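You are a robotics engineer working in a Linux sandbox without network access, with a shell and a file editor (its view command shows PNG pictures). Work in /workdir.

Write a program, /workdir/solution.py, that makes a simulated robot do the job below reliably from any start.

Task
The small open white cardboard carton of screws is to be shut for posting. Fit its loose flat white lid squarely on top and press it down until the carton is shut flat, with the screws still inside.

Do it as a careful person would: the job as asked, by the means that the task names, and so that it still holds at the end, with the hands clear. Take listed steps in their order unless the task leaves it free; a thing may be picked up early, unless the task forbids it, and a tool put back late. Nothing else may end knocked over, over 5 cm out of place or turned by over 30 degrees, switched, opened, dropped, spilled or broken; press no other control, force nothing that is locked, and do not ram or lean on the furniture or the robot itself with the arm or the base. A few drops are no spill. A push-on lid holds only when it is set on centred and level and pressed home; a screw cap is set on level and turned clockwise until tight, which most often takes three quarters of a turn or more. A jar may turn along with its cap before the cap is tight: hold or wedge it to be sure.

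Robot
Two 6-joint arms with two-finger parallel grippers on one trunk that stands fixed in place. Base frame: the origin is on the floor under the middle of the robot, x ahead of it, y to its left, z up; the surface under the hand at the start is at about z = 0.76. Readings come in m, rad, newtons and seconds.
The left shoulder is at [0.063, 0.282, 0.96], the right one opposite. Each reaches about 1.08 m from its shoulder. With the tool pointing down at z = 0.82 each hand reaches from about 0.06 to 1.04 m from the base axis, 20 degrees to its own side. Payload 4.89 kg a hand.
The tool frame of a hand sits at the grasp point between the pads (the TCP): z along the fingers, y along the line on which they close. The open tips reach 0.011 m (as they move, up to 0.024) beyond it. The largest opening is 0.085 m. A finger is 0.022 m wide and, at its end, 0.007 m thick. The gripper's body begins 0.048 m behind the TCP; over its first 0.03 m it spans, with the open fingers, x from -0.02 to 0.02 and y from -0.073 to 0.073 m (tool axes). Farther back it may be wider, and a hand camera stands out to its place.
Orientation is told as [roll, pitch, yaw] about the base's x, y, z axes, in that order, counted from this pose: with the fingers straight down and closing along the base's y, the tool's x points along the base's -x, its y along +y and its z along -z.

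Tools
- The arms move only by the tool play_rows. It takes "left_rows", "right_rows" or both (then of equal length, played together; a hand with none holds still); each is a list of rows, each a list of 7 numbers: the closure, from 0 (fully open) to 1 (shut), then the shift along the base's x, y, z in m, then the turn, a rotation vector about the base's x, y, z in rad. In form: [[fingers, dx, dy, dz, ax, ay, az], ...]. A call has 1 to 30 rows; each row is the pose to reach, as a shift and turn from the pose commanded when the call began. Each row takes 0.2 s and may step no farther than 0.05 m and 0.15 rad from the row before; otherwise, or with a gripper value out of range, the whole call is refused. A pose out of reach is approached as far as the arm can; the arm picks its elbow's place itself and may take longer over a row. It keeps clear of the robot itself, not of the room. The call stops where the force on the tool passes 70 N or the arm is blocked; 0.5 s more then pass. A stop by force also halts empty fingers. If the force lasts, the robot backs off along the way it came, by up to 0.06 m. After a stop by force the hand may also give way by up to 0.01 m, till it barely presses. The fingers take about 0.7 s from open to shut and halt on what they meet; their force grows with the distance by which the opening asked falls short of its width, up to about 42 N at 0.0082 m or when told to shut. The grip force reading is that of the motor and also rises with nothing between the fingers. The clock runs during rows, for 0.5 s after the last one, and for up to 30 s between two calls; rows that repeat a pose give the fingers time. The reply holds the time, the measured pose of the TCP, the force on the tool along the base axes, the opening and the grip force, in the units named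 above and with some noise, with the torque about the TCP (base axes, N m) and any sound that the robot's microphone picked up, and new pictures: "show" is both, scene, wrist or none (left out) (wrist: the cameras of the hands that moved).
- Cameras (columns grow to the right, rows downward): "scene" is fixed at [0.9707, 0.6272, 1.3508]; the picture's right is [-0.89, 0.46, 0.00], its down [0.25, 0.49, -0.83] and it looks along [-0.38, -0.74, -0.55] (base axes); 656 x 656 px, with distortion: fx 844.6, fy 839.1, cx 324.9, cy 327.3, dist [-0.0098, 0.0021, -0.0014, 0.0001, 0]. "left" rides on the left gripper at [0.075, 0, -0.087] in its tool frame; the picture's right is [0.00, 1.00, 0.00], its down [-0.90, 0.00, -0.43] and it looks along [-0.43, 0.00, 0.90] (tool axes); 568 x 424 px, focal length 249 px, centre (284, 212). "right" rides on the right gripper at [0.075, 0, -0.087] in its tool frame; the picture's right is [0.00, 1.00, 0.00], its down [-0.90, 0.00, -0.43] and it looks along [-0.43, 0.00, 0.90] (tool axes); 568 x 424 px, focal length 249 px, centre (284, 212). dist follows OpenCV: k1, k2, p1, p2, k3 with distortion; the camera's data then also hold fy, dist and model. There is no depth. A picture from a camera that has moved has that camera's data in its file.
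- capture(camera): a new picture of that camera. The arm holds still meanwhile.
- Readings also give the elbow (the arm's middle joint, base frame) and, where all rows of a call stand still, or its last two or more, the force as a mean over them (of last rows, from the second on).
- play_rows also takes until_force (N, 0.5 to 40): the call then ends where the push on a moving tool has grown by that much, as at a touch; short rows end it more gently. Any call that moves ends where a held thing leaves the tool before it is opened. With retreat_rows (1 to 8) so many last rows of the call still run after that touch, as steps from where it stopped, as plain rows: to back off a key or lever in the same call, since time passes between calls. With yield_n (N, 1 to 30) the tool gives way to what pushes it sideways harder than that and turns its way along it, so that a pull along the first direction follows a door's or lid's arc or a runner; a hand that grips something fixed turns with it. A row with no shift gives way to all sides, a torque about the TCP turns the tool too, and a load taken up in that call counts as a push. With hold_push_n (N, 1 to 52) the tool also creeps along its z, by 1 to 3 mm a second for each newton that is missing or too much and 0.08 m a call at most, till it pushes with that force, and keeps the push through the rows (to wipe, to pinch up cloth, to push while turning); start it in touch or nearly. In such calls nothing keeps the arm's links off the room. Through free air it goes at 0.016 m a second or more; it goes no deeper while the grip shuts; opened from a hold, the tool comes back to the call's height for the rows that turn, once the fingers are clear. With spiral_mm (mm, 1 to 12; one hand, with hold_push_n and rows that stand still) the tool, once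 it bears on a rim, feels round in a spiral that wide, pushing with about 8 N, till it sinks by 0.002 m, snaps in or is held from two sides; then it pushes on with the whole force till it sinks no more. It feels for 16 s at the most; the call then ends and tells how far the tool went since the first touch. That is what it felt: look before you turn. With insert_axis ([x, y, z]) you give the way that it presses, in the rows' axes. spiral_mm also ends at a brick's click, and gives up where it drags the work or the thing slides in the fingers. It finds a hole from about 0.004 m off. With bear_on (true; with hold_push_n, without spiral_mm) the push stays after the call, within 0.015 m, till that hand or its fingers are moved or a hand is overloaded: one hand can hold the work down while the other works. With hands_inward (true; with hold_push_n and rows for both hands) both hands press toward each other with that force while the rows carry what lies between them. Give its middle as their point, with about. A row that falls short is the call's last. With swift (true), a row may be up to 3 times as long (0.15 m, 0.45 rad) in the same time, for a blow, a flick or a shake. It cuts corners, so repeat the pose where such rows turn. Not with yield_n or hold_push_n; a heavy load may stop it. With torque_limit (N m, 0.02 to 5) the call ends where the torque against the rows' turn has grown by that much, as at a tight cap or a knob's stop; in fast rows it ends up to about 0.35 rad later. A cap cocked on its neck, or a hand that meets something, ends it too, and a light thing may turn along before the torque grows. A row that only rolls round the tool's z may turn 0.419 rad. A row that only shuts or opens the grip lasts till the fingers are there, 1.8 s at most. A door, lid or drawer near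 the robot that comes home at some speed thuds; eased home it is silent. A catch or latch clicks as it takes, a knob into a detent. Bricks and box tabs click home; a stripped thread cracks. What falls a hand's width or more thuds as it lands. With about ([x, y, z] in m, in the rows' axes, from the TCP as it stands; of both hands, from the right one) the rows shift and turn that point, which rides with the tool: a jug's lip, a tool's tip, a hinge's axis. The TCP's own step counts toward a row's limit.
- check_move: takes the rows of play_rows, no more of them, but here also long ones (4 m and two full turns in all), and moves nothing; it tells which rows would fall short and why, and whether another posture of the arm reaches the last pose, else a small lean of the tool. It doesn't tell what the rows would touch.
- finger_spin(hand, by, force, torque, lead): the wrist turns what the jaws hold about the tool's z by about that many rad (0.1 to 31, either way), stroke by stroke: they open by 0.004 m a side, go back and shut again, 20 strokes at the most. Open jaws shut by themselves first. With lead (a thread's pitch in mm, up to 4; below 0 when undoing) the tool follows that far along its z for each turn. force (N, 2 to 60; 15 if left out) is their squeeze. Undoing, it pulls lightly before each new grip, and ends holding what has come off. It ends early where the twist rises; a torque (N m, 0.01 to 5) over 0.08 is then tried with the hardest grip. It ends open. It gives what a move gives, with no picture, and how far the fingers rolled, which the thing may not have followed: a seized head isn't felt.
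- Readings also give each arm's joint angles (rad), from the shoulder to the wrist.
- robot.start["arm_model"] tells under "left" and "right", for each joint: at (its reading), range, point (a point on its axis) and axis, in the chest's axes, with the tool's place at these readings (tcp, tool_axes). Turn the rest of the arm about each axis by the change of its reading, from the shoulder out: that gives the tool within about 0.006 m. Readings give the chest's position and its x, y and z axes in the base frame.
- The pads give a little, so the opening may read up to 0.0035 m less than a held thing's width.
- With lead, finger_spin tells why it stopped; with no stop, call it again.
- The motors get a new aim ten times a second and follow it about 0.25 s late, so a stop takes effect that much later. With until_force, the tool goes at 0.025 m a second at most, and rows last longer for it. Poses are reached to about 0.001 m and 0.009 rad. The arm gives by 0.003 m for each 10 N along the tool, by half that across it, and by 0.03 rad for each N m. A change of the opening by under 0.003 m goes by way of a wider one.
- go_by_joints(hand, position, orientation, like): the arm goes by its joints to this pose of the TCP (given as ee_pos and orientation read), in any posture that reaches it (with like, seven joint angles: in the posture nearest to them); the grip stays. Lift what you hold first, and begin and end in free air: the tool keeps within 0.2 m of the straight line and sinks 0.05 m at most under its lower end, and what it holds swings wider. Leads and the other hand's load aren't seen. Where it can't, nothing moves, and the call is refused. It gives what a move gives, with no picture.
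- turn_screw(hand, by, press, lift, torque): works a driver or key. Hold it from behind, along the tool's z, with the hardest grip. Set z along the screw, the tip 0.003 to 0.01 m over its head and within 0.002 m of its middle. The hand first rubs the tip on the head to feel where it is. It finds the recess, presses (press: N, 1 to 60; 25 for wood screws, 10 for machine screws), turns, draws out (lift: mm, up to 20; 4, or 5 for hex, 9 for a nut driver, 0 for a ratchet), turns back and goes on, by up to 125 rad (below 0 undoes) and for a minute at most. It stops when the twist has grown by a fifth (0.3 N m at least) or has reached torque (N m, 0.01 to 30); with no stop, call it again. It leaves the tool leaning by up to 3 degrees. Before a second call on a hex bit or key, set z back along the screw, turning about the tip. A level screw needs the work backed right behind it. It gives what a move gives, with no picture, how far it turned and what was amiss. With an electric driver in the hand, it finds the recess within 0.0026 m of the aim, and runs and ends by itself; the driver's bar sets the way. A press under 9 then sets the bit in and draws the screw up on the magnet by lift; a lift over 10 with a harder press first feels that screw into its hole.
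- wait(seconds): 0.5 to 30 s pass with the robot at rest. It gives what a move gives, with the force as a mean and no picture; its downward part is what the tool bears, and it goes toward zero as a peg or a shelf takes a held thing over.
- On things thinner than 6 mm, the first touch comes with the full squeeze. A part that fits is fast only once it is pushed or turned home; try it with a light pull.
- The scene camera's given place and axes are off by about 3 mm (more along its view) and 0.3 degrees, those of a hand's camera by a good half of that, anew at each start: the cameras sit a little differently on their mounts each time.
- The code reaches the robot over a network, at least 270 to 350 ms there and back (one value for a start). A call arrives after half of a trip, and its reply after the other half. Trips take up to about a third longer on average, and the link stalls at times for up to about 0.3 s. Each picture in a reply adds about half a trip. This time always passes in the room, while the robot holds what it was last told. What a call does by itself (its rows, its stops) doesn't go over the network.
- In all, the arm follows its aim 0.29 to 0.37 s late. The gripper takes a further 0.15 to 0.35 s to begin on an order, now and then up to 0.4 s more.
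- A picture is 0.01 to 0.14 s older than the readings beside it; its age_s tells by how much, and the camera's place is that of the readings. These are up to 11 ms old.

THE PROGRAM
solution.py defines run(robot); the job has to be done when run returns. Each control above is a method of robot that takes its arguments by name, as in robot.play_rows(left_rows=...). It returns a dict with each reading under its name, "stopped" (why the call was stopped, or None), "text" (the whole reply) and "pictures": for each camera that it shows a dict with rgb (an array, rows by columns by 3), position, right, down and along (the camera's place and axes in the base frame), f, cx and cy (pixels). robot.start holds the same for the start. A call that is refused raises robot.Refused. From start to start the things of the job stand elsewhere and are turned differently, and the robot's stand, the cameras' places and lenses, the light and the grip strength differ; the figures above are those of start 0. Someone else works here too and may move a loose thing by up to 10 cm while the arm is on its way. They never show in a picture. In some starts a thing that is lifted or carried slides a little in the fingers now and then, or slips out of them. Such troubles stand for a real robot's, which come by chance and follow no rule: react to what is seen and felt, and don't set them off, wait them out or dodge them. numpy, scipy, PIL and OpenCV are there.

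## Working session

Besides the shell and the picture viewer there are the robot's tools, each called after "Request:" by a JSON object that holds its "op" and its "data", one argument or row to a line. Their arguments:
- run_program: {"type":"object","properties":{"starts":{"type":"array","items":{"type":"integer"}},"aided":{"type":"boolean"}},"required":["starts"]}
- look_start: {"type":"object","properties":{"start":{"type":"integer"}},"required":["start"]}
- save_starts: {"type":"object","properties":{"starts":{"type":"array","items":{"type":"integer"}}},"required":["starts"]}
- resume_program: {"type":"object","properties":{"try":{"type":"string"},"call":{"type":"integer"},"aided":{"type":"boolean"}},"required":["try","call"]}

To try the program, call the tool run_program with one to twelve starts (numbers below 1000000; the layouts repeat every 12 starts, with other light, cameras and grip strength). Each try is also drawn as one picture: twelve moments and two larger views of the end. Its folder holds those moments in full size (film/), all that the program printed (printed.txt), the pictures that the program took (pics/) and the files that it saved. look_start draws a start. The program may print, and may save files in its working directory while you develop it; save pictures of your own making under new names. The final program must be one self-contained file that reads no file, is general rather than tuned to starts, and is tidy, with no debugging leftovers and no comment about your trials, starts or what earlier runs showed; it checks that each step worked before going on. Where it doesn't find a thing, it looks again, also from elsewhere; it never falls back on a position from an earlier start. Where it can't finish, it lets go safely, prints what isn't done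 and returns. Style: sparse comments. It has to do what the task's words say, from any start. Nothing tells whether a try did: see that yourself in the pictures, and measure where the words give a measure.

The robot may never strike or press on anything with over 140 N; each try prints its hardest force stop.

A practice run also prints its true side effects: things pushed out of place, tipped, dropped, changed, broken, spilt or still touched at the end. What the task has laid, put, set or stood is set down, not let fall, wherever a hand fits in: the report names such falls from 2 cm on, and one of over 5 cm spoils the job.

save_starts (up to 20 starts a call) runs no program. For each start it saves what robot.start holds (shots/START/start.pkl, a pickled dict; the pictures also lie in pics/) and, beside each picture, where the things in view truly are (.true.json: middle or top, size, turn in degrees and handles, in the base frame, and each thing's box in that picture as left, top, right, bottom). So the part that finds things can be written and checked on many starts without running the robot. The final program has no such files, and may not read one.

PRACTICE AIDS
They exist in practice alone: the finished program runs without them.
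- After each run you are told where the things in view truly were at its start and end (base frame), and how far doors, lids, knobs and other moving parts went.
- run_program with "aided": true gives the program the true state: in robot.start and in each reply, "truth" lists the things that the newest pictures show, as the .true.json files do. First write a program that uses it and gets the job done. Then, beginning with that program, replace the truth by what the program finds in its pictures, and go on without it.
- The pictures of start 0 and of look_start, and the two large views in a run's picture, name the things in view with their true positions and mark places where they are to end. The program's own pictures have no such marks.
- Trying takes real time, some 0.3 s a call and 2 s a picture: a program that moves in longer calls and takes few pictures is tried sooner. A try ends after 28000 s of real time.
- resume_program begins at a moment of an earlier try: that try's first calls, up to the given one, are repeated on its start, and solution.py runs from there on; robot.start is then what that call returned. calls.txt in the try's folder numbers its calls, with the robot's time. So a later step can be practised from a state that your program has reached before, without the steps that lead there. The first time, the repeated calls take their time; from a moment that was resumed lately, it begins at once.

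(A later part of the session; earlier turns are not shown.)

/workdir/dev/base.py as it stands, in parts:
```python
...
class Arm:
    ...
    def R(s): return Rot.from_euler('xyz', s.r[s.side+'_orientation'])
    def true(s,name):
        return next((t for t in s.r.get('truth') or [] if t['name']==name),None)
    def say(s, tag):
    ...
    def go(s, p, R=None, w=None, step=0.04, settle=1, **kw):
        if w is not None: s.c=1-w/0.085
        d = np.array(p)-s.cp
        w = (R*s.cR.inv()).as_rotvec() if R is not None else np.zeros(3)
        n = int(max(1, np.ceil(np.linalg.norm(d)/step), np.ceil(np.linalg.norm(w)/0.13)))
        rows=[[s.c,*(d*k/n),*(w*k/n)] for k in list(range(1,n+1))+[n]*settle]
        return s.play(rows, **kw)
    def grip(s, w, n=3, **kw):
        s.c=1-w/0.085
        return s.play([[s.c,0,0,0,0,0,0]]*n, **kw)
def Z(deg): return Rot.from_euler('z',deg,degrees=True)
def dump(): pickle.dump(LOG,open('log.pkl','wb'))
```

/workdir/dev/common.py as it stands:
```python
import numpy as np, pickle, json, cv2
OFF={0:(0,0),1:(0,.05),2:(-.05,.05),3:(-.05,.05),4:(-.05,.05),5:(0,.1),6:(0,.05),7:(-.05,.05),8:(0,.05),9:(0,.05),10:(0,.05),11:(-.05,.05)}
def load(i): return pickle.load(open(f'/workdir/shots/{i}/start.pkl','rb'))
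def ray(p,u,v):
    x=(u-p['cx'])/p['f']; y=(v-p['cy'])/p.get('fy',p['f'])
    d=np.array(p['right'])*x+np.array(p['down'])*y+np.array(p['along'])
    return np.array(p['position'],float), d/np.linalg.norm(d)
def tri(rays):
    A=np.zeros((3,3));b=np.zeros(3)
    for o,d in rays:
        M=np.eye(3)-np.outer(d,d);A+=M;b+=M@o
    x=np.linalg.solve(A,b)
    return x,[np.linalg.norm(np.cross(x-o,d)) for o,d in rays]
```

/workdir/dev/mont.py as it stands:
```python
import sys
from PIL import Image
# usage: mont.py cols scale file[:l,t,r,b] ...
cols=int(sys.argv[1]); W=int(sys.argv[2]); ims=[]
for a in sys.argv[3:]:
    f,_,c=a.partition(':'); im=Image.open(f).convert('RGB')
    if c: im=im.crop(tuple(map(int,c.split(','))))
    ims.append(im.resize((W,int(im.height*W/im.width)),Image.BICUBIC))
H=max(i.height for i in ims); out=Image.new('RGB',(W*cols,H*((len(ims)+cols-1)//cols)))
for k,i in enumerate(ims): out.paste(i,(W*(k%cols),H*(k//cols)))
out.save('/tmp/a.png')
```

```bash
cd /workdir/runs; cd $(ls -d */ | tail -1); pwd; cat out.txt; ls pics/*.png | xargs
```

```text
/workdir/runs/005_start3
-- touch t72.6 [0.7902 -0.081 0.7798] [-0.002 -0.002 1.566] F[0.4 -0.5 0.5] w0.0561 g0.2 the force on the to  carton:[0.782 0.068 0.768] -172.0 tilt0 on lid:[0.79 -0.08 0.761] -90.0 tilt0
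grip t74.1 [0.7901 -0.0807 0.7814] [0.0 -0.002 1.566] F[-0.85 -0.21 1.92] w0.0476 g0.8  
lifted t76.6 [0.7897 -0.0809 0.8096] [-0.002 -0.002 1.566] F[0.5 -0.3 0.4] w0.0476 g0.4   on lid:[0.79 -0.08 0.79] -90.0 tilt0
carried t80.3 [0.7811 0.0664 0.8101] [0.0 -0.002 0.138] F[-0.6 -0.7 0.1] w0.0476 g0.8   on lid:[0.782 0.067 0.79] -172.0 tilt0
low t81.8 [0.7814 0.0663 0.8017] [0.0 -0.002 0.138] F[-0.3 -0.1 -0.3] w0.0476 g0.3   on lid:[0.782 0.066 0.782] -172.0 tilt0
wait t92.8 [0.7814 0.0662 0.8017] [0.0 -0.002 0.138] F[-0.02 -0.01 -0.03] w0.0476 g0.3  
wait t103.6 [0.7814 0.0663 0.8017] [0.0 -0.002 0.138] F[0.04 -0.03 -0.02] w0.0476 g0.8  
wait t114.4 [0.7814 0.0662 0.8017] [0.0 -0.002 0.138] F[-0.14 0.03 -0.08] w0.0476 g0.7  
set t117.8 [0.7819 0.0661 0.7904] [0.0 -0.002 0.138] F[-0.6 0.2 0.8] w0.0474 g0.4  {'heard': 'snap'} carton:[0.782 0.066 0.768] -172.0 tilt0 on lid:[0.782 0.066 0.778] -172.0 tilt0
released t120.0 [0.7818 0.0662 0.7904] [0.0 -0.002 0.138] F[-0.02 0.03 0.05] w0.0605 g0.0  
up t121.5 [0.7814 0.0662 0.8209] [0.0 -0.002 0.138] F[0.3 -0.5 -0.3] w0.0605 g0.1  
low t125.3 [0.7815 0.0662 0.8092] [0.0 -0.002 0.138] F[-0.5 0.2 0.4] w0.0 g15.9  
touch t127.2 [0.7818 0.0664 0.8032] [0.0 -0.002 0.138] F[0.0 0.0 0.7] w0.0 g13.3 the force on the to 
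push 0 t128.9 [0.7811 0.0666 0.8033] [0.0 -0.004 0.138] F[0.67 -0.23 3.2] w0.0 g13.1   on lid:[0.782 0.067 0.778] -172.0 tilt0
push 1 t130.6 [0.7813 0.0669 0.8031] [0.0 -0.004 0.138] F[-0.61 -0.75 5.19] w0.0 g13.4  
push 2 t132.3 [0.7818 0.0673 0.8027] [0.002 -0.005 0.138] F[-1.18 -0.76 8.67] w0.0 g13.3   carton:[0.782 0.067 0.768] -172.0 tilt0
push 3 t134.1 [0.7823 0.0677 0.8026] [0.002 -0.005 0.138] F[-1.15 -0.89 10.5] w0.0 g13.1   carton:[0.783 0.067 0.768] -172.0 tilt0 on lid:[0.783 0.068 0.778] -172.0 tilt0
push 4 t135.8 [0.7821 0.0677 0.8025] [0.002 -0.007 0.138] F[0.49 0.29 13.28] w0.0 g13.1  
push 5 t137.5 [0.7824 0.0675 0.8026] [0.004 -0.007 0.138] F[-1.62 0.1 15.55] w0.0 g12.8  
push 6 t139.2 [0.7826 0.0675 0.8025] [0.004 -0.009 0.138] F[-0.03 0.03 18.42] w0.0 g13.0  
push 7 t140.9 [0.7827 0.0677 0.8025] [0.003 -0.01 0.138] F[-0.71 -0.35 20.46] w0.0 g12.7  
push 8 t142.7 [0.7829 0.0679 0.8024] [0.003 -0.01 0.138] F[-0.83 -0.21 21.99] w0.0 g13.5   carton:[0.784 0.068 0.767] -172.0 tilt0 on lid:[0.784 0.068 0.778] -172.0 tilt0
push 9 t144.4 [0.7832 0.0675 0.8023] [0.005 -0.01 0.138] F[-0.39 0.83 25.01] w0.0 g12.9   carton:[0.784 0.067 0.767] -172.0 tilt0
push 10 t146.1 [0.7836 0.0677 0.8022] [0.003 -0.01 0.138] F[-1.62 -1.1 27.35] w0.0 g13.0  
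push 11 t147.9 [0.7836 0.0677 0.8022] [0.005 -0.014 0.138] F[0.21 0.05 30.15] w0.0 g12.5   carton:[0.784 0.068 0.767] -172.0 tilt0
up t149.2 [0.7802 0.0667 0.8197] [0.0 -0.002 0.138] F[0.3 -0.2 0.5] w0.0 g15.5   carton:[0.782 0.066 0.768] -172.0 tilt0 on lid:[0.782 0.067 0.778] -172.0 tilt0
touch t152.1 [0.7818 0.067 0.8032] [0.0 -0.002 0.138] F[0.9 0.8 0.7] w0.0 g13.1  the force on the t 
up t155.7 [0.781 0.0671 0.82] [0.0 -0.002 0.138] F[0.21 0.13 -0.05] w0.0595 g0.0  
down t157.4 [0.7808 0.067 0.797] [0.0 -0.002 0.138] F[-0.2 0.4 -0.5] w0.0595 g0.2  
grip t159.3 [0.7809 0.067 0.797] [0.0 -0.002 0.138] F[0.13 -0.15 -0.01] w0.0476 g0.0   carton:[0.782 0.067 0.768] -172.0 tilt0
pull t161.0 [0.7819 0.067 0.8049] [0.0 -0.002 0.138] F[0.5 -0.6 -0.3] w0.0476 g0.0   carton:[0.782 0.067 0.768] -171.0 tilt0
touch t163.3 [0.7822 0.0677 0.7993] [0.0 -0.002 0.138] F[-0.5 -0.3 -0.9] w0.0476 g0.1 the force on the to  carton:[0.782 0.067 0.768] -172.0 tilt0 on lid:[0.782 0.068 0.778] -172.0 tilt0
end t166.7 [0.7819 0.0678 0.8505] [0.0 -0.003 0.138] F[-0.3 -0.6 0.2] w0.0598 g0.0  
pics/046_right.png pics/048_right.png pics/053_right.png pics/055_right.png pics/056_right.png pics/064_right.png pics/064_scene.png pics/065_right.png pics/066_right.png pics/066_scene.png pics/089_right.png pics/089_scene.png pics/092_right.png pics/092_scene.png pics/095_right.png
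```

```bash
cd /workdir/runs/005_start3; python3 /workdir/dev/mont.py 3 520 pics/055_right.png:184,160,384,360 pics/056_right.png:184,160,384,360 pics/064_right.png:184,160,384,360 pics/066_right.png:184,160,384,360 pics/095_right.png:184,130,384,330 pics/089_scene.png:390,400,510,520
```

```text
(no output)
```

View /tmp/a.png

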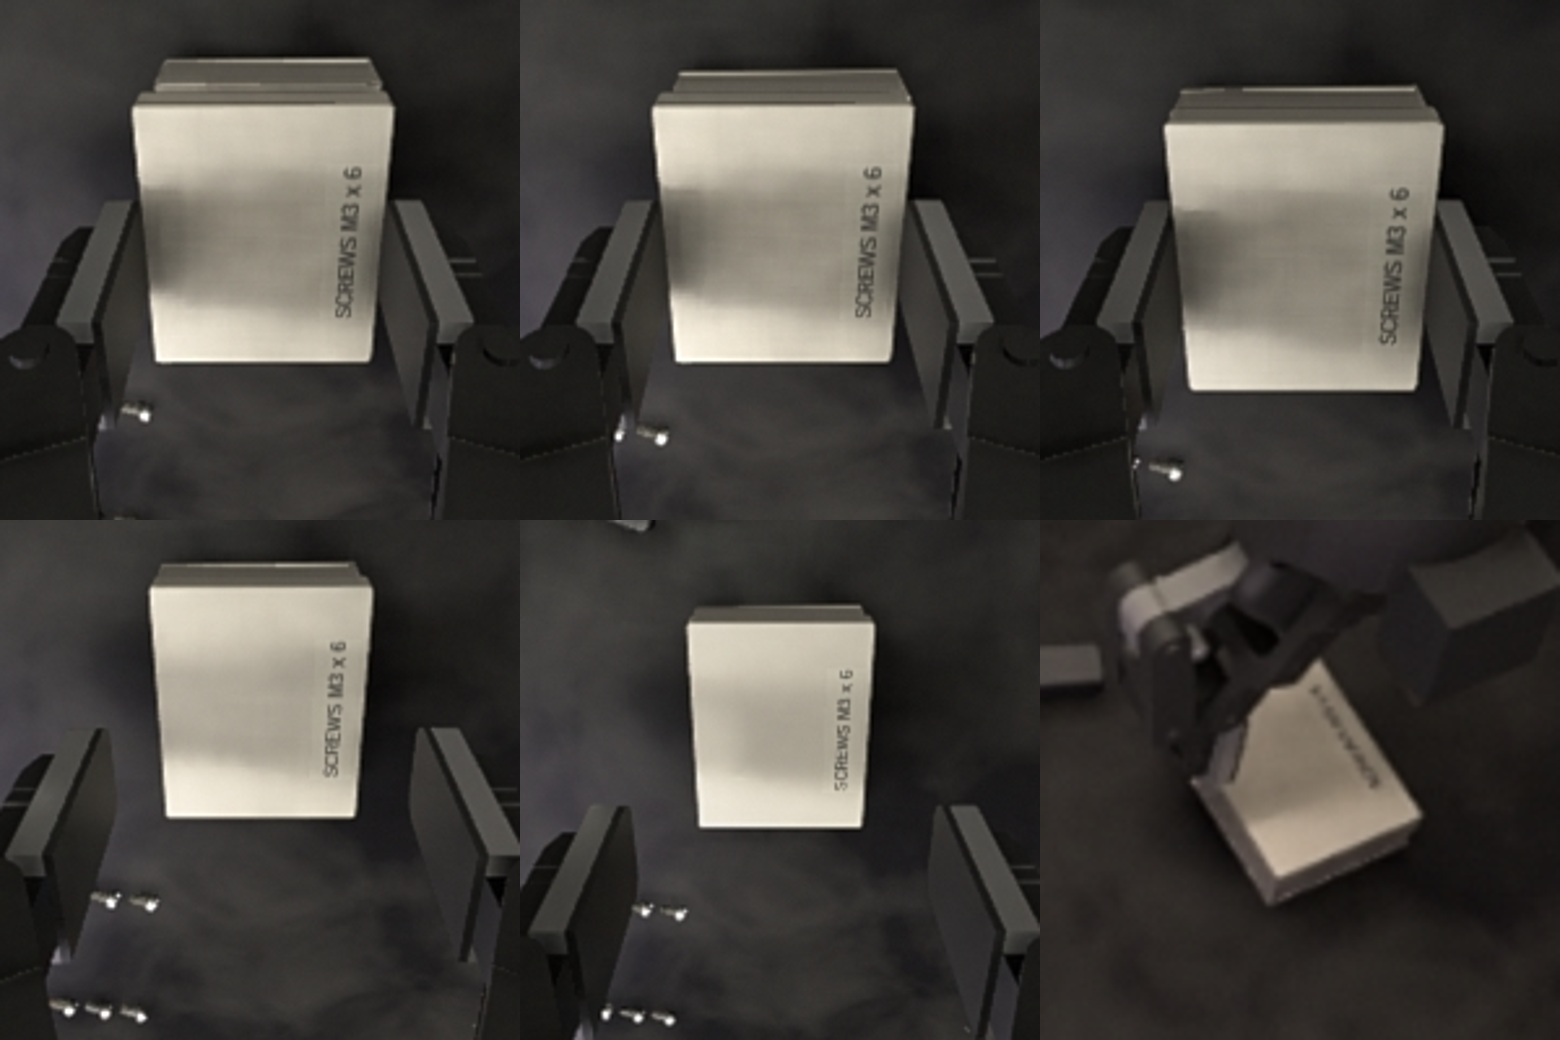

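```bash
cd /workdir; grep -n "81.8\|80.3" runs/005_start3/calls.txt; cat >> dev/base.py <<'EOF'
def fine(a,p,R):
    p=np.array(p,float); a.go(p,R,step=0.01)
    for i in range(3):
        e=p-a.p
        if np.abs(e).max()<0.0003: break
        a.go(a.cp+e)
EOF
cat dev/base.py > solution.py; cat >> solution.py <<'EOF'
def run(robot):
    a=Arm(robot,'right'); a.c=1-0.047/0.085
    a.go([0.782,0.068,0.81],Z(8)); a.go([0.782,0.068,0.81],Z(100)); R=Z(188)
    a.go([0.782,0.068,0.81],R,show='wrist'); a.say('turned')
    u=Z(8).apply([1,0,0])
    for off in (0.009,0.007,0.0055,0.0045,0.0035,0.0025,0.0015,0):
        c=np.array(a.true('small screw carton')['centre']); l=np.array(a.true('screw carton lid')['centre'])
        q=a.p+(c+off*u-l); q[2]=a.p[2]+0.7775-l[2]
        fine(a,q+[0,0,0.003],R); fine(a,q+[0,0,0.0005],R); a.say(f'--- set {off}')
        a.grip(0.056,n=1); a.say('released')
        a.go([*c[:2],0.81]); a.grip(0,n=1)
        a.go([*c[:2],0.79],step=0.002,until_force=3,settle=0); a.say('touch')
        snap='heard' in a.r
        for k in range(5):
            a.go(a.cp-[0,0,0.002],settle=2); snap|='heard' in a.r
            if 'heard' in a.r or k==4: a.say('push %d'%k)
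        a.go([*c[:2],0.81],step=0.004); a.grip(0.056,n=1,show='wrist'); a.say('up')
        l=np.array(a.true('screw carton lid')['centre'])
        fine(a,[*l[:2],0.797],R); a.grip(0.0465,n=1); a.say('grip')
        a.go(a.cp+[0,0,0.008],step=0.003,show='wrist'); a.say('pull')
        if snap: break
    a.go(a.cp-[0,0,0.008],step=0.003); a.grip(0.06,n=1); a.go(a.cp+[0,0,0.04],show='wrist'); a.say('end')
    dump()
EOF
```

```text
41:41 80.3 s play_rows
42:42 81.8 s play_rows
```

Request:
{"op": "resume_program", "data": {
  "try": "005_start3",
  "call": 41,
  "aided": true
}}

```text
start 3: the program ran to its end; ended at 309 s after 145 calls; force stops 0; side effects: none; picture: runs/006_start3/film.png
truly, at the start (base frame, m): small screw carton middle [0.782, 0.068, 0.768], turned -172.0 degrees; dust brush middle [0.724, 0.208, 0.765], turned 90.0 degrees; mouse main button middle [0.742, -0.299, 0.779], slid to -0.0 (shut 0.0, open 0.001); mouse wheel middle [0.754, -0.303, 0.776], turned to 0.0 degrees (shut 0.0, open 360.0); mouse menu button middle [0.767, -0.304, 0.779], slid to -0.0 (shut 0.0, open 0.001); blue power board middle [0.78, 0.27, 0.779], turned -90.0 degrees; computer mouse middle [0.749, -0.328, 0.774], turned -102.0 degrees; board holder middle [0.78, 0.27, 0.77], turned -90.0 degrees; laptop middle [0.583, -0.184, 0.78], turned -96.0 degrees; blue memory bundle middle [0.756, -0.439, 0.785], turned -114.0 degrees; memory module middle [0.554, -0.191, 0.786], turned -96.0 degrees; green memory bundle middle [0.77, -0.415, 0.77], turned -126.0 degrees; memory module middle [0.544, -0.19, 0.782], turned -96.0 degrees; clear memory tray middle [0.772, -0.417, 0.768], turned -126.0 degrees; laptop lid middle [0.584, -0.184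, 0.764], turned to -0.0 degrees (shut 0.0, open 130.0); cable test key middle [0.812, -0.444, 0.785], slid to -0.0 (shut 0.0, open 0.002)
truly, at the end (base frame, m): small screw carton middle [0.782, 0.066, 0.768], turned -172.0 degrees; screw carton lid middle [0.782, 0.066, 0.777], turned 8.0 degrees; card reader middle [0.726, 0.01, 0.764], turned 77.0 degrees; small screw middle [0.864, 0.041, 0.762], turned -90.0 degrees; small screw middle [0.864, 0.029, 0.762], turned -90.0 degrees; small screw middle [0.864, 0.017, 0.762], turned -90.0 degrees; dust brush middle [0.724, 0.208, 0.765], turned 90.0 degrees; rosin box lid middle [0.873, -0.1, 0.775], turned -115.0 degrees; rosin box middle [0.873, -0.1, 0.766], turned -115.0 degrees; cross screwdriver middle [0.883, 0.26, 0.768], turned 82.0 degrees; drive caddy middle [0.667, -0.094, 0.785], turned -96.0 degrees; blue power board middle [0.78, 0.27, 0.779], turned -90.0 degrees; board holder middle [0.78, 0.27, 0.77], turned -90.0 degrees; solid state drive middle [0.985, 0.112, 0.763], turned -6.0 degrees; paste pot lid middle [0.95, 0.205, 0.78], turned -90.0 degrees; thermal paste pot middle [0.95, 0.205, 0.769], turned -90.0 degrees
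truly, parts that move: mouse main button slides from 0 (shut) to 1 (open) mm: -0 at the start, -0 to -0 on the way, -0 at the end; mouse wheel turns from 0 (shut) to 360 (open) degrees: 0 at the start, 0 to 0 on the way, 0 at the end; mouse menu button slides from 0 (shut) to 1 (open) mm: -0 at the start, -0 to -0 on the way, -0 at the end; laptop lid turns from 0 (shut) to 130 (open) degrees: -0 at the start, -0 to -0 on the way, -0 at the end; cable test key slides from 0 (shut) to 2 (open) mm: -0 at the start, -0 to -0 on the way, -0 at the end; caddy screw turns from 0 (shut) to 720 (open) degrees: 0 at the start, 0 to 0 on the way, 0 at the end
```

```bash
cd /workdir/runs; cd $(ls -d */ | tail -1); pwd; cat out.txt
```

```text
/workdir/runs/006_start3
turned t89.1 [0.7829 0.0683 0.8095] [-0.002 0.0 -3.004] F[0.4 0.1 -0.8] w0.0477 g0.8   carton:[0.782 0.068 0.768] -172.0 tilt0 on lid:[0.783 0.068 0.789] 8.0 tilt0
--- set 0.009 t92.1 [0.7909 0.0695 0.7983] [-0.002 0.0 -3.005] F[-0.2 0.0 0.3] w0.0477 g1.3   on lid:[0.79 0.07 0.778] 8.0 tilt0
released t93.6 [0.7909 0.0695 0.7984] [-0.002 0.0 -3.005] F[-0.09 -0.1 -0.06] w0.0563 g0.1   on lid:[0.79 0.07 0.777] 8.0 tilt0
touch t99.0 [0.7826 0.0691 0.802] [-0.002 0.0 -3.005] F[0.6 -0.3 0.4] w0.0 g13.4 the force on the to 
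push 4 t106.6 [0.7839 0.0692 0.8009] [-0.003 0.007 -3.005] F[-1.17 0.37 15.48] w0.0 g13.0   carton:[0.783 0.068 0.768] -172.0 tilt0 on lid:[0.792 0.07 0.776] 8.0 tilt0
up t110.7 [0.783 0.0687 0.8102] [-0.002 0.0 -3.006] F[0.07 -0.04 -0.12] w0.0565 g0.1   carton:[0.782 0.067 0.768] -172.0 tilt0 on lid:[0.79 0.069 0.777] 8.0 tilt0
grip t117.8 [0.7905 0.0689 0.797] [-0.002 0.0 -3.006] F[-0.16 -0.08 0.06] w0.0477 g2.2  
pull t119.6 [0.79 0.068 0.8046] [-0.002 0.0 -3.006] F[-0.3 0.2 -0.3] w0.0477 g2.0   on lid:[0.79 0.068 0.785] 8.0 tilt0
--- set 0.007 t130.3 [0.7892 0.0681 0.798] [-0.002 0.0 -3.006] F[0.4 -0.5 0.5] w0.0477 g1.7   on lid:[0.789 0.068 0.778] 8.0 tilt0
released t131.8 [0.7892 0.068 0.798] [-0.002 0.0 -3.006] F[-0.16 0.13 -0.06] w0.0564 g0.0   on lid:[0.789 0.068 0.777] 8.0 tilt0
touch t137.2 [0.783 0.0673 0.802] [-0.002 0.0 -3.006] F[-0.5 -0.2 1.1] w0.0002 g13.1 the force on the to 
push 4 t144.8 [0.7836 0.0679 0.801] [-0.004 0.007 -3.005] F[-0.2 0.14 15.0] w0.0002 g12.7   carton:[0.782 0.068 0.768] -172.0 tilt0 on lid:[0.79 0.069 0.776] 8.0 tilt0
up t148.6 [0.7824 0.068 0.8097] [-0.002 0.0 -3.006] F[0.02 -0.13 -0.08] w0.0556 g0.1   carton:[0.781 0.067 0.768] -172.0 tilt0 on lid:[0.789 0.068 0.777] 8.0 tilt0
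grip t155.6 [0.7887 0.0675 0.7981] [-0.002 0.0 -3.006] F[-0.09 -0.06 0.51] w0.0474 g0.7  
pull t157.3 [0.7889 0.0675 0.8052] [-0.002 0.0 -3.006] F[-0.3 0.4 0.6] w0.0466 g0.0  
--- set 0.0055 t168.1 [0.7856 0.0673 0.8071] [-0.002 0.0 -3.006] F[0.4 0.7 -0.1] w0.0466 g0.2  
released t169.6 [0.7865 0.067 0.807] [-0.002 0.0 -3.006] F[-0.06 0.12 -0.2] w0.0556 g0.0  
touch t175.2 [0.7814 0.068 0.802] [-0.002 0.0 -3.006] F[-0.1 0.5 1.2] w0.0 g12.6 the force on the to  on lid:[0.789 0.067 0.777] 8.0 tilt0
push 4 t182.8 [0.7817 0.0685 0.8008] [-0.003 0.007 -3.006] F[-1.18 -0.78 15.24] w0.0 g13.7   on lid:[0.789 0.068 0.776] 8.0 tilt0
up t186.8 [0.7805 0.0675 0.8096] [-0.002 0.0 -3.006] F[-0.17 -0.08 -0.02] w0.056 g0.0   carton:[0.78 0.066 0.768] -172.0 tilt0 on lid:[0.788 0.067 0.777] 8.0 tilt0
grip t194.0 [0.7884 0.0665 0.7967] [-0.002 0.0 -3.006] F[0.39 -0.22 -0.02] w0.0475 g0.5  
pull t195.8 [0.7882 0.0664 0.805] [-0.002 0.0 -3.006] F[0.2 0.9 -0.1] w0.0475 g0.3   on lid:[0.788 0.067 0.785] 8.0 tilt0
--- set 0.0045 t206.5 [0.7836 0.0657 0.7967] [-0.002 0.0 -3.006] F[0.2 0.5 -0.4] w0.0475 g0.1   on lid:[0.783 0.066 0.777] 8.0 tilt0
released t208.0 [0.7836 0.0657 0.7968] [-0.002 0.0 -3.006] F[-0.03 0.01 0.17] w0.0562 g0.1  
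touch t213.6 [0.7806 0.0671 0.802] [-0.002 0.0 -3.004] F[0.1 0.6 1.4] w0.0 g12.4 the force on the to 
push 4 t221.2 [0.7808 0.0673 0.8009] [-0.004 0.005 -3.005] F[0.07 0.58 15.39] w0.0 g12.9   carton:[0.781 0.066 0.768] -172.0 tilt0 on lid:[0.784 0.066 0.776] 8.0 tilt0
up t225.1 [0.7806 0.0669 0.8091] [-0.002 0.0 -3.004] F[-0.02 0.17 0.02] w0.0569 g0.1   on lid:[0.784 0.065 0.777] 8.0 tilt0
grip t229.6 [0.7841 0.0649 0.7969] [-0.002 0.0 -3.004] F[-0.05 0.07 0.4] w0.0476 g1.6  
pull t231.3 [0.783 0.0645 0.8048] [-0.002 0.0 -3.004] F[-0.1 0.2 -0.1] w0.0476 g2.0   on lid:[0.783 0.064 0.785] 8.0 tilt0
--- set 0.0035 t240.7 [0.7846 0.0668 0.7979] [-0.002 0.0 -3.004] F[0.0 -0.6 -0.8] w0.0476 g1.7   on lid:[0.784 0.067 0.778] 8.0 tilt0
released t242.1 [0.7845 0.0669 0.7979] [-0.002 0.0 -3.004] F[0.04 0.13 0.02] w0.0564 g0.1   on lid:[0.784 0.067 0.777] 8.0 tilt0
touch t247.7 [0.7813 0.0667 0.8017] [-0.002 0.0 -3.004] F[0.4 0.3 1.0] w0.0 g12.9 the force on the to 
push 4 t255.3 [0.7818 0.0671 0.8009] [-0.004 0.005 -3.004] F[-0.15 0.07 15.21] w0.0 g13.0   on lid:[0.785 0.067 0.776] 8.0 tilt0
up t259.4 [0.7817 0.0671 0.8097] [-0.002 0.001 -3.004] F[-0.06 -0.16 -0.04] w0.0567 g0.0   carton:[0.78 0.066 0.768] -172.0 tilt0 on lid:[0.784 0.067 0.777] 8.0 tilt0
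grip t263.9 [0.7843 0.067 0.7968] [-0.002 0.001 -3.004] F[-0.09 0.13 0.16] w0.0475 g1.9  
pull t265.6 [0.7841 0.0673 0.8037] [-0.002 0.001 -3.004] F[-0.4 -0.7 0.1] w0.0475 g2.2   on lid:[0.784 0.067 0.784] 8.0 tilt0
--- set 0.0025 t276.4 [0.7824 0.0669 0.7971] [-0.002 0.001 -3.004] F[-0.2 0.2 0.7] w0.0475 g2.2   on lid:[0.782 0.067 0.778] 8.0 tilt1
released t277.7 [0.7821 0.0671 0.7974] [-0.002 0.001 -3.004] F[-0.21 -0.09 0.14] w0.0566 g0.1   on lid:[0.782 0.067 0.778] 8.0 tilt0
touch t283.3 [0.7814 0.0671 0.8034] [-0.002 0.001 -3.004] F[0.1 0.6 1.1] w0.0 g12.9 the force on the to 
push 1 t286.4 [0.7812 0.0669 0.8019] [-0.002 0.002 -3.004] F[-0.91 -0.28 5.58] w0.0 g13.3  {'heard': 'snap'} carton:[0.782 0.066 0.768] -172.0 tilt0 on lid:[0.782 0.066 0.777] 8.0 tilt0
push 4 t290.9 [0.7814 0.067 0.8014] [-0.003 0.005 -3.003] F[-0.08 0.03 14.75] w0.0 g13.4  
up t295.0 [0.781 0.0658 0.8098] [-0.002 0.0 -3.004] F[-0.03 -0.08 0.11] w0.056 g0.3  
grip t302.2 [0.7813 0.0659 0.7976] [-0.002 0.0 -3.004] F[-0.05 0.17 0.08] w0.0474 g1.4  
pull t303.9 [0.7816 0.0669 0.805] [-0.002 0.0 -3.004] F[-0.7 0.3 -0.7] w0.0474 g1.1   carton:[0.782 0.067 0.775] -172.0 tilt0 on lid:[0.782 0.067 0.785] 8.0 tilt0
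end t309.1 [0.7812 0.0659 0.8378] [-0.002 0.0 -3.004] F[0.0 -0.5 -0.6] w0.0601 g0.0   carton:[0.782 0.066 0.768] -172.0 tilt0 on lid:[0.782 0.066 0.777] 8.0 tilt0
```

```bash
cd /workdir/dev; cat > outline.py <<'EOF'
from common import *
def side(i,hand,ax):
    s=load(i); p=s['pictures']['scene']; T=np.array(s[hand+'_ee_pos'])
    a,b=np.meshgrid(np.arange(-.12,.12,.0005),np.arange(.32,-.04,-.0005))
    P=T+np.stack([a*(ax==0),a*(ax==1),b],-1)-p['position']
    z=P@p['along']; u=P@p['right']/z*p['f']+p['cx']; v=P@p['down']/z*p['fy']+p['cy']
    im=cv2.remap(p['rgb'],u.astype('f4'),v.astype('f4'),cv2.INTER_CUBIC); im=(255*(im/255.)**.5).astype('u1')
    for k in range(-12,13,2):
        cv2.line(im,(240+k*20,0),(240+k*20,720),(255,255,0) if k else (255,0,0),1)
        cv2.putText(im,str(k),(242+k*20,715),0,.35,(255,0,0))
    for k in range(-2,33,2):
        cv2.line(im,(0,640-k*20),(480,640-k*20),(255,255,0) if k else (255,0,0),1); cv2.putText(im,str(k),(2,638-k*20),0,.35,(255,0,0))
    d=T+[0,0,.1]-p['position']; print(i,hand,(d/np.linalg.norm(d)).round(2))
    return im
cv2.imwrite('/tmp/a.png',np.hstack([side(9,'left',0),side(16,'right',0),side(11,'right',0),side(2,'right',1)])[...,::-1])
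EOF
python3 outline.py
```

```text
9 left [-0.33  0.92 -0.19]
16 right [-0.62 -0.76 -0.2 ]
11 right [-0.31 -0.89 -0.33]
2 right [-0.9  -0.21 -0.38]
```

View /tmp/a.png

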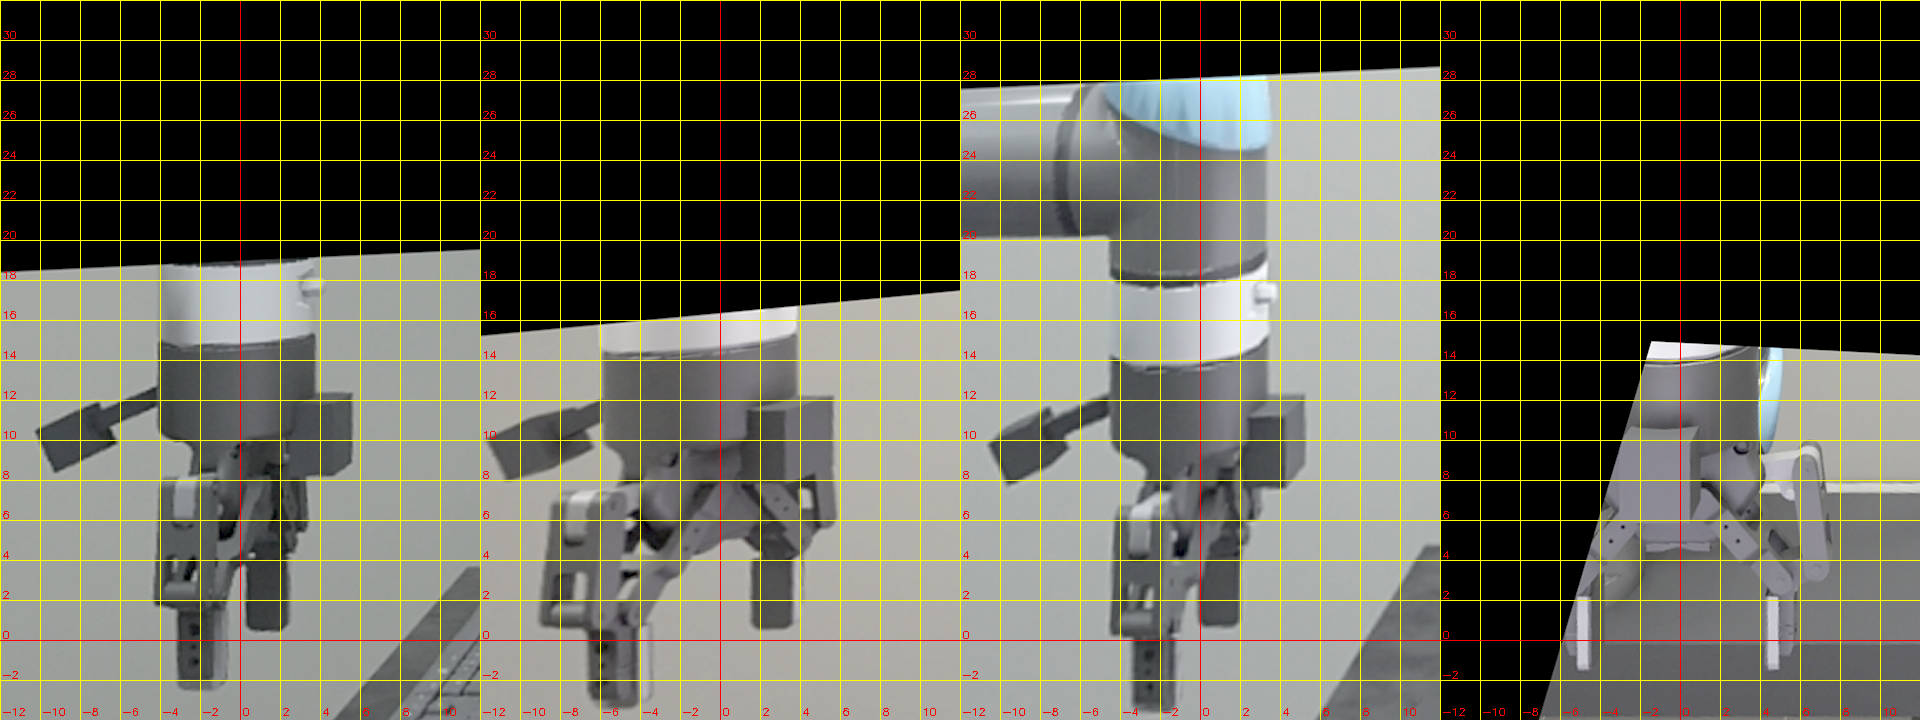

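```bash
cd /workdir; cat >> dev/base.py <<'EOF'
def lean(az,tilt): return Rot.from_euler('ZY',[az,-tilt],degrees=True)
def slack(side,p,R):
    sg=1 if side=='left' else -1
    z=R.apply([0,0,-1.0]); w=np.array(p)-0.242*z-[0.06,0.42*sg,0.96]
    b=np.arctan2(w[1],w[0])+sg*np.arcsin(0.134/np.hypot(w[0],w[1]))
    u=np.array([np.cos(b),np.sin(b),0]); t=np.arctan2(z@u,-z[2])
    return 0.817-np.hypot(w@u-0.1*np.cos(t),w[2]-0.1*np.sin(t))
EOF
cat dev/base.py > solution.py; cat >> solution.py <<'EOF'
def run(robot):
    b=Arm(robot,'left'); b.go([0.5,0.42,1.05])
    a=Arm(robot,'right')
    t=a.true('small screw carton'); c=np.array(t['centre']); az=(t['yaw']+90)%180-90
    a.go([c[0]-0.16,c[1],0.88],lean(0,25),show='both'); a.say('look')
    u=Z(az).apply([1,0,0]); v=Z(az).apply([0,1,0]); R=lean(az,45)
    low=c-0.010*u+0.022*v; low[2]=0.766
    p=low-R.apply([-0.011,0,-0.0238])
    for s in ('left','right'): OUT.append(f'slack {s} {slack(s,p,R)}')
    pre=p+[0,0,0.018]
    a.go(pre-0.08*u+[0,0,0.02],R,w=0.016,show='both'); a.say('pre')
    a.go(pre,R,step=0.005,until_force=5,show='both'); a.say('over')
    a.go(p,R,step=0.003,until_force=4,show='both'); a.say('in')
    a.grip(0,n=1,show='wrist'); a.say('pinch')
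    a.go(p+[0,0,0.012],R,step=0.004,show='both'); a.say('lift')
    a.go(p+[0,0,0.012]-0.08*u,R,step=0.02,show='wrist'); a.say('out')
    R2=lean(0,45); low2=np.array([0.84,0.01+0.022,0.766]); p2=low2-R2.apply([-0.011,0,-0.0238])
    a.go(p2+[0.06,0,0.02],R2,step=0.02,show='both'); a.say('carried')
    a.go(p2+[0.06,0,-0.004],R2,step=0.002,until_force=3,show='wrist'); a.say('set')
    a.grip(0.016,n=1); a.go(a.cp+[0,0,0.03],show='wrist'); a.say('free')
    a.go([0.84,-0.08,0.85],Z(0),w=0.070,show='both'); a.say('lid')
    for w in (0.0615,0.061,0.0605,0.060,0.059,0.058):
        a.go([*a.cp[:2],0.80],w=0.07)
        t=a.true('screw carton lid'); xy=t['centre'][:2]; R=Z(t['yaw']+90)
        a.go([*xy,0.782],R); a.go([*xy,0.77],R,step=0.002,until_force=3,settle=0); a.say(f'-- touch {w}')
        a.grip(w,n=1); a.say('grip')
        a.go([*xy,0.79],step=0.003,settle=10); a.say('lifted')
        a.go([*xy,0.77],R,step=0.002,until_force=3,settle=0)
        a.grip(0.07,n=1)
    dump()
EOF
```

```text
(no output)
```

Request:
{"op": "run_program", "data": {
  "starts": [10],
  "aided": true
}}

```text
start 10: the program ran to its end; ended at 114 s after 55 calls; force stops 0; side effects: none; picture: runs/007_start10/film.png
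truly, at the start (base frame, m): small screw carton middle [1.046, -0.029, 0.768], turned 174.0 degrees; mouse main button middle [0.792, -0.299, 0.779], slid to -0.0 (shut 0.0, open 0.001); computer mouse middle [0.799, -0.328, 0.774], turned -102.0 degrees; blue memory bundle middle [0.806, -0.439, 0.785], turned -114.0 degrees; mouse wheel middle [0.804, -0.303, 0.776], turned to 0.0 degrees (shut 0.0, open 360.0); mouse menu button middle [0.817, -0.304, 0.779], slid to -0.0 (shut 0.0, open 0.001); green memory bundle middle [0.82, -0.415, 0.77], turned -126.0 degrees; clear memory tray middle [0.822, -0.417, 0.768], turned -126.0 degrees; first network plug middle [0.717, -0.52, 0.765], turned -90.0 degrees; laptop middle [0.633, -0.184, 0.78], turned -96.0 degrees; cable test key middle [0.862, -0.444, 0.785], slid to -0.0 (shut 0.0, open 0.002); memory module middle [0.604, -0.191, 0.786], turned -96.0 degrees; memory module middle [0.594, -0.19, 0.782], turned -96.0 degrees; second network plug middle [0.717, -0.56, 0.765], turned -90.0 degrees; cable tester middle [0.886, -0.437, 0.772], turned -136.0 degrees; laptop lid middle [0.634, -0.184, 0.764], turned to -0.0 degrees (shut 0.0, open 130.0)
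truly, at the end (base frame, m): small screw carton middle [1.116, -0.021, 0.768], turned 176.0 degrees; screw carton lid middle [0.838, -0.079, 0.761], turned -90.0 degrees; rosin box lid middle [0.923, -0.1, 0.775], turned -115.0 degrees; rosin box middle [0.923, -0.1, 0.766], turned -115.0 degrees; caddy screw middle [0.755, -0.039, 0.79], turned to 0.0 degrees (shut 0.0, open 720.0); card reader middle [0.776, 0.01, 0.764], turned 77.0 degrees; drive caddy middle [0.717, -0.094, 0.785], turned -96.0 degrees; data cable plug middle [0.916, -0.175, 0.763], turned 87.0 degrees; cup ashtray middle [0.97, -0.161, 0.805], turned -102.0 degrees; ashtray collar middle [0.97, -0.161, 0.847], turned -102.0 degrees; small screw middle [0.966, 0.041, 0.762], turned -90.0 degrees; mouse main button middle [0.792, -0.299, 0.779], slid to -0.0 (shut 0.0, open 0.001); mouse menu button middle [0.817, -0.304, 0.779], slid to -0.0 (shut 0.0, open 0.001); laptop lid middle [0.634, -0.184, 0.764], turned to -0.0 degrees (shut 0.0, open 130.0); stylus middle [0.892, -0.302, 0.764], turned -116.0 degrees; cut data cable middle [0.928, -0.295, 0.763]
truly, parts that move: mouse main button slides from 0 (shut) to 1 (open) mm: -0 at the start, -0 to -0 on the way, -0 at the end; mouse wheel turns from 0 (shut) to 360 (open) degrees: 0 at the start, 0 to 0 on the way, 0 at the end; mouse menu button slides from 0 (shut) to 1 (open) mm: -0 at the start, -0 to -0 on the way, -0 at the end; cable test key slides from 0 (shut) to 2 (open) mm: -0 at the start, -0 to -0 on the way, -0 at the end; laptop lid turns from 0 (shut) to 130 (open) degrees: -0 at the start, -0 to -0 on the way, -0 at the end; monitor panel turns from 0 (shut) to 15 (open) degrees: -0 at the start, -0 to -0 on the way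, -0 at the end; caddy screw turns from 0 (shut) to 720 (open) degrees: 0 at the start, 0 to 0 on the way, 0 at the end; caddy screw turns from 0 (shut) to 720 (open) degrees: 0 at the start, 0 to 0 on the way, 0 at the end
```

```bash
cd /workdir/runs; cd $(ls -d */ | tail -1); pwd; cat out.txt; ls pics/*.png | xargs
```

```text
/workdir/runs/007_start10
look t5.5 [0.8858 -0.0274 0.8805] [0.002 -0.436 0.0] F[0.8 -0.4 -0.1] w0.0853 g0.1   carton:[1.046 -0.029 0.768] 174.0 tilt0 on lid:[0.84 -0.08 0.761] -90.0 tilt0
slack left -0.0011853316899100852
slack right -0.010093207988501551
pre t8.3 [0.9499 0.004 0.8294] [0.002 -0.789 -0.104] F[0.1 -0.3 -0.6] w0.0161 g0.1  
over t12.8 [1.019 -0.0043 0.8109] [0.002 -0.789 -0.103] F[-0.1 -0.7 -0.7] w0.0161 g0.1   carton:[1.116 -0.021 0.768] 176.0 tilt0
in t15.9 [1.0186 -0.0048 0.793] [0.002 -0.789 -0.103] F[0.8 0.1 0.3] w0.0161 g0.1  
pinch t17.8 [1.0186 -0.0048 0.793] [0.002 -0.789 -0.103] F[0.26 0.11 -0.07] w0.0 g31.5  
lift t20.0 [1.0187 -0.0049 0.8051] [0.002 -0.789 -0.103] F[0.0 0.4 0.2] w0.0 g31.9  
out t22.5 [0.9399 0.0045 0.8046] [0.002 -0.789 -0.104] F[-0.1 -0.2 -0.2] w0.0 g32.1  
carried t24.7 [0.8809 0.0328 0.8123] [0.009 -0.785 -0.005] F[-0.5 0.2 0.7] w0.0 g31.7  
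set t28.8 [0.8819 0.0325 0.7893] [0.009 -0.785 -0.005] F[-0.1 0.3 0.1] w0.0 g31.6  
free t32.2 [0.8822 0.0328 0.819] [0.0 -0.785 0.002] F[-0.1 -0.8 -0.3] w0.0155 g0.2  
lid t34.9 [0.8306 -0.0791 0.8518] [0.002 0.0 0.0] F[0.6 0.1 0.5] w0.0698 g0.2  
-- touch 0.0615 t40.7 [0.8307 -0.0791 0.7762] [0.0 0.0 0.0] F[0.5 -0.8 0.8] w0.0701 g0.4 the force on the to 
grip t42.3 [0.8309 -0.0792 0.7785] [0.0 0.0 0.0] F[0.28 -0.76 3.04] w0.062 g0.3   on lid:[0.84 -0.079 0.761] -90.0 tilt0
lifted t46.2 [0.8302 -0.0792 0.7896] [0.0 0.0 0.0] F[-0.03 -0.19 0.3] w0.062 g0.0  
-- touch 0.061 t55.4 [0.8305 -0.0784 0.7762] [0.0 0.0 0.0] F[-1.5 0.2 0.9] w0.0699 g0.8 the force on the to 
grip t57.0 [0.8308 -0.0784 0.7784] [0.0 0.0 0.0] F[-0.36 0.03 3.24] w0.0615 g1.9   on lid:[0.84 -0.078 0.761] -90.0 tilt0
lifted t61.0 [0.8304 -0.0784 0.7901] [0.0 0.0 0.0] F[-0.06 0.03 -0.18] w0.0615 g1.7   on lid:[0.839 -0.078 0.773] -90.0 tilt0
-- touch 0.0605 t69.9 [0.8306 -0.0774 0.7761] [0.0 0.0 0.0] F[0.4 -0.4 -0.4] w0.0706 g0.2 the force on the to  on lid:[0.84 -0.078 0.761] -90.0 tilt0
grip t71.5 [0.8305 -0.0769 0.7785] [0.002 0.0 0.0] F[-0.49 0.38 3.46] w0.0614 g3.3   on lid:[0.839 -0.077 0.761] -90.0 tilt0
lifted t75.5 [0.83 -0.0776 0.7895] [0.0 0.0 0.0] F[-0.15 0.07 0.05] w0.0606 g0.0  
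-- touch 0.06 t84.4 [0.8299 -0.0766 0.7762] [0.0 0.0 0.0] F[-0.1 -0.5 1.1] w0.0704 g0.4 the force on the to 
grip t86.2 [0.83 -0.0757 0.78] [-0.007 -0.004 0.0] F[-0.4 0.94 5.17] w0.0599 g7.1   on lid:[0.839 -0.076 0.762] -90.0 tilt1
lifted t88.0 [0.8295 -0.0767 0.7826] [0.0 -0.002 0.0] F[0.2 -0.1 0.6] w0.0631 g0.0 the held thing left  on lid:[0.839 -0.078 0.761] -90.0 tilt0
-- touch 0.059 t96.1 [0.8387 -0.0774 0.7761] [0.0 0.001 0.0] F[0.5 0.0 0.7] w0.0703 g0.2 the force on the to 
grip t97.7 [0.8394 -0.0767 0.7807] [-0.007 -0.005 0.0] F[-0.52 0.83 4.83] w0.0585 g7.3   on lid:[0.839 -0.078 0.762] -90.0 tilt1
lifted t99.4 [0.8388 -0.0784 0.7824] [-0.005 -0.002 0.0] F[0.3 0.4 -0.7] w0.062 g0.1 the held thing left  on lid:[0.839 -0.08 0.761] -90.0 tilt0
-- touch 0.058 t107.4 [0.8389 -0.0799 0.7764] [0.002 0.0 0.002] F[0.5 -0.1 1.4] w0.0703 g0.0 the force on the to 
grip t109.0 [0.8393 -0.0805 0.7814] [0.0 -0.004 0.0] F[-0.85 -1.31 5.8] w0.0567 g2.2  
lifted t110.8 [0.8388 -0.08 0.7835] [0.0 -0.002 0.0] F[-0.2 0.2 -0.1] w0.0607 g1.6 the held thing left  on lid:[0.838 -0.08 0.761] -90.0 tilt0
pics/000_left.png pics/000_right.png pics/000_scene.png pics/002_right.png pics/002_scene.png pics/003_right.png pics/003_scene.png pics/004_right.png pics/004_scene.png pics/005_right.png pics/005_scene.png pics/006_right.png pics/007_right.png pics/007_scene.png pics/008_right.png pics/009_right.png pics/009_scene.png pics/010_right.png pics/013_right.png pics/014_right.png pics/014_scene.png
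```

```bash
cd /workdir/runs/007_start10; python3 /workdir/dev/mont.py 3 568 pics/002_right.png pics/003_right.png pics/004_right.png pics/003_scene.png:40,300,380,560 pics/004_scene.png:40,300,380,560 pics/009_scene.png:40,300,380,560; python3 -c "
import pickle
L=pickle.load(open('log.pkl','rb'))
for r in L[1:5]: print(r['t'],r['right_ee_pos'],r['right_joint angles'])
for r in L[1:4]:
  print([ (t['name'],t.get('centre'),t.get('size')) for t in r['truth'] if 'monitor' in t['name'] or 'small screw c' in t['name']])
print([t for t in L[3]['truth'] if 'monitor' in t['name']])
"; ls film
```

```text
5.5 [0.8858, -0.0274, 0.8805] [0.333, 0.981, 0.0, 0.946, 2.342, 1.709, 0.304]
8.3 [0.9499, 0.004, 0.8294] [0.391, 1.241, 0.0, 0.761, 2.726, 1.913, 0.363]
12.8 [1.019, -0.0043, 0.8109] [0.353, 1.6, 0.0, 0.056, 2.389, 1.888, 0.333]
15.9 [1.0186, -0.0048, 0.793] [0.353, 1.639, 0.0, 0.019, 2.395, 1.887, 0.333]
[('small screw carton', [1.046, -0.029, 0.768], [0.06, 0.046, 0.016]), ('monitor panel', [1.046, -0.193, 0.95], None)]
[('small screw carton', [1.046, -0.029, 0.768], [0.06, 0.046, 0.016])]
[('small screw carton', [1.116, -0.021, 0.768], [0.06, 0.046, 0.016]), ('monitor', [1.019, -0.19, 0.855], [0.214, 0.162, 0.19]), ('monitor panel', [1.046, -0.193, 0.95], None)]
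[{'name': 'monitor', 'centre': [1.019, -0.19, 0.855], 'size': [0.214, 0.162, 0.19], 'yaw': -95.0, 'tilt': 0, 'foot_top_z': [0.76, 0.95]}, {'name': 'monitor panel', 'centre': [1.046, -0.193, 0.95], 'handles': [[1.046, -0.193, 1.09]], 'moves': 'turns', 'axis': [0.08, 1.0, 0.0], 'pivot': [1.066, -0.195, 0.93], 'now': -0.0, 'shut_open': [0.0, 15.0]}]
00_0s.png
01_8s.png
02_16s.png
03_25s.png
04_35s.png
05_46s.png
06_57s.png
07_70s.png
08_81s.png
09_92s.png
10_104s.png
11_114s.png
```

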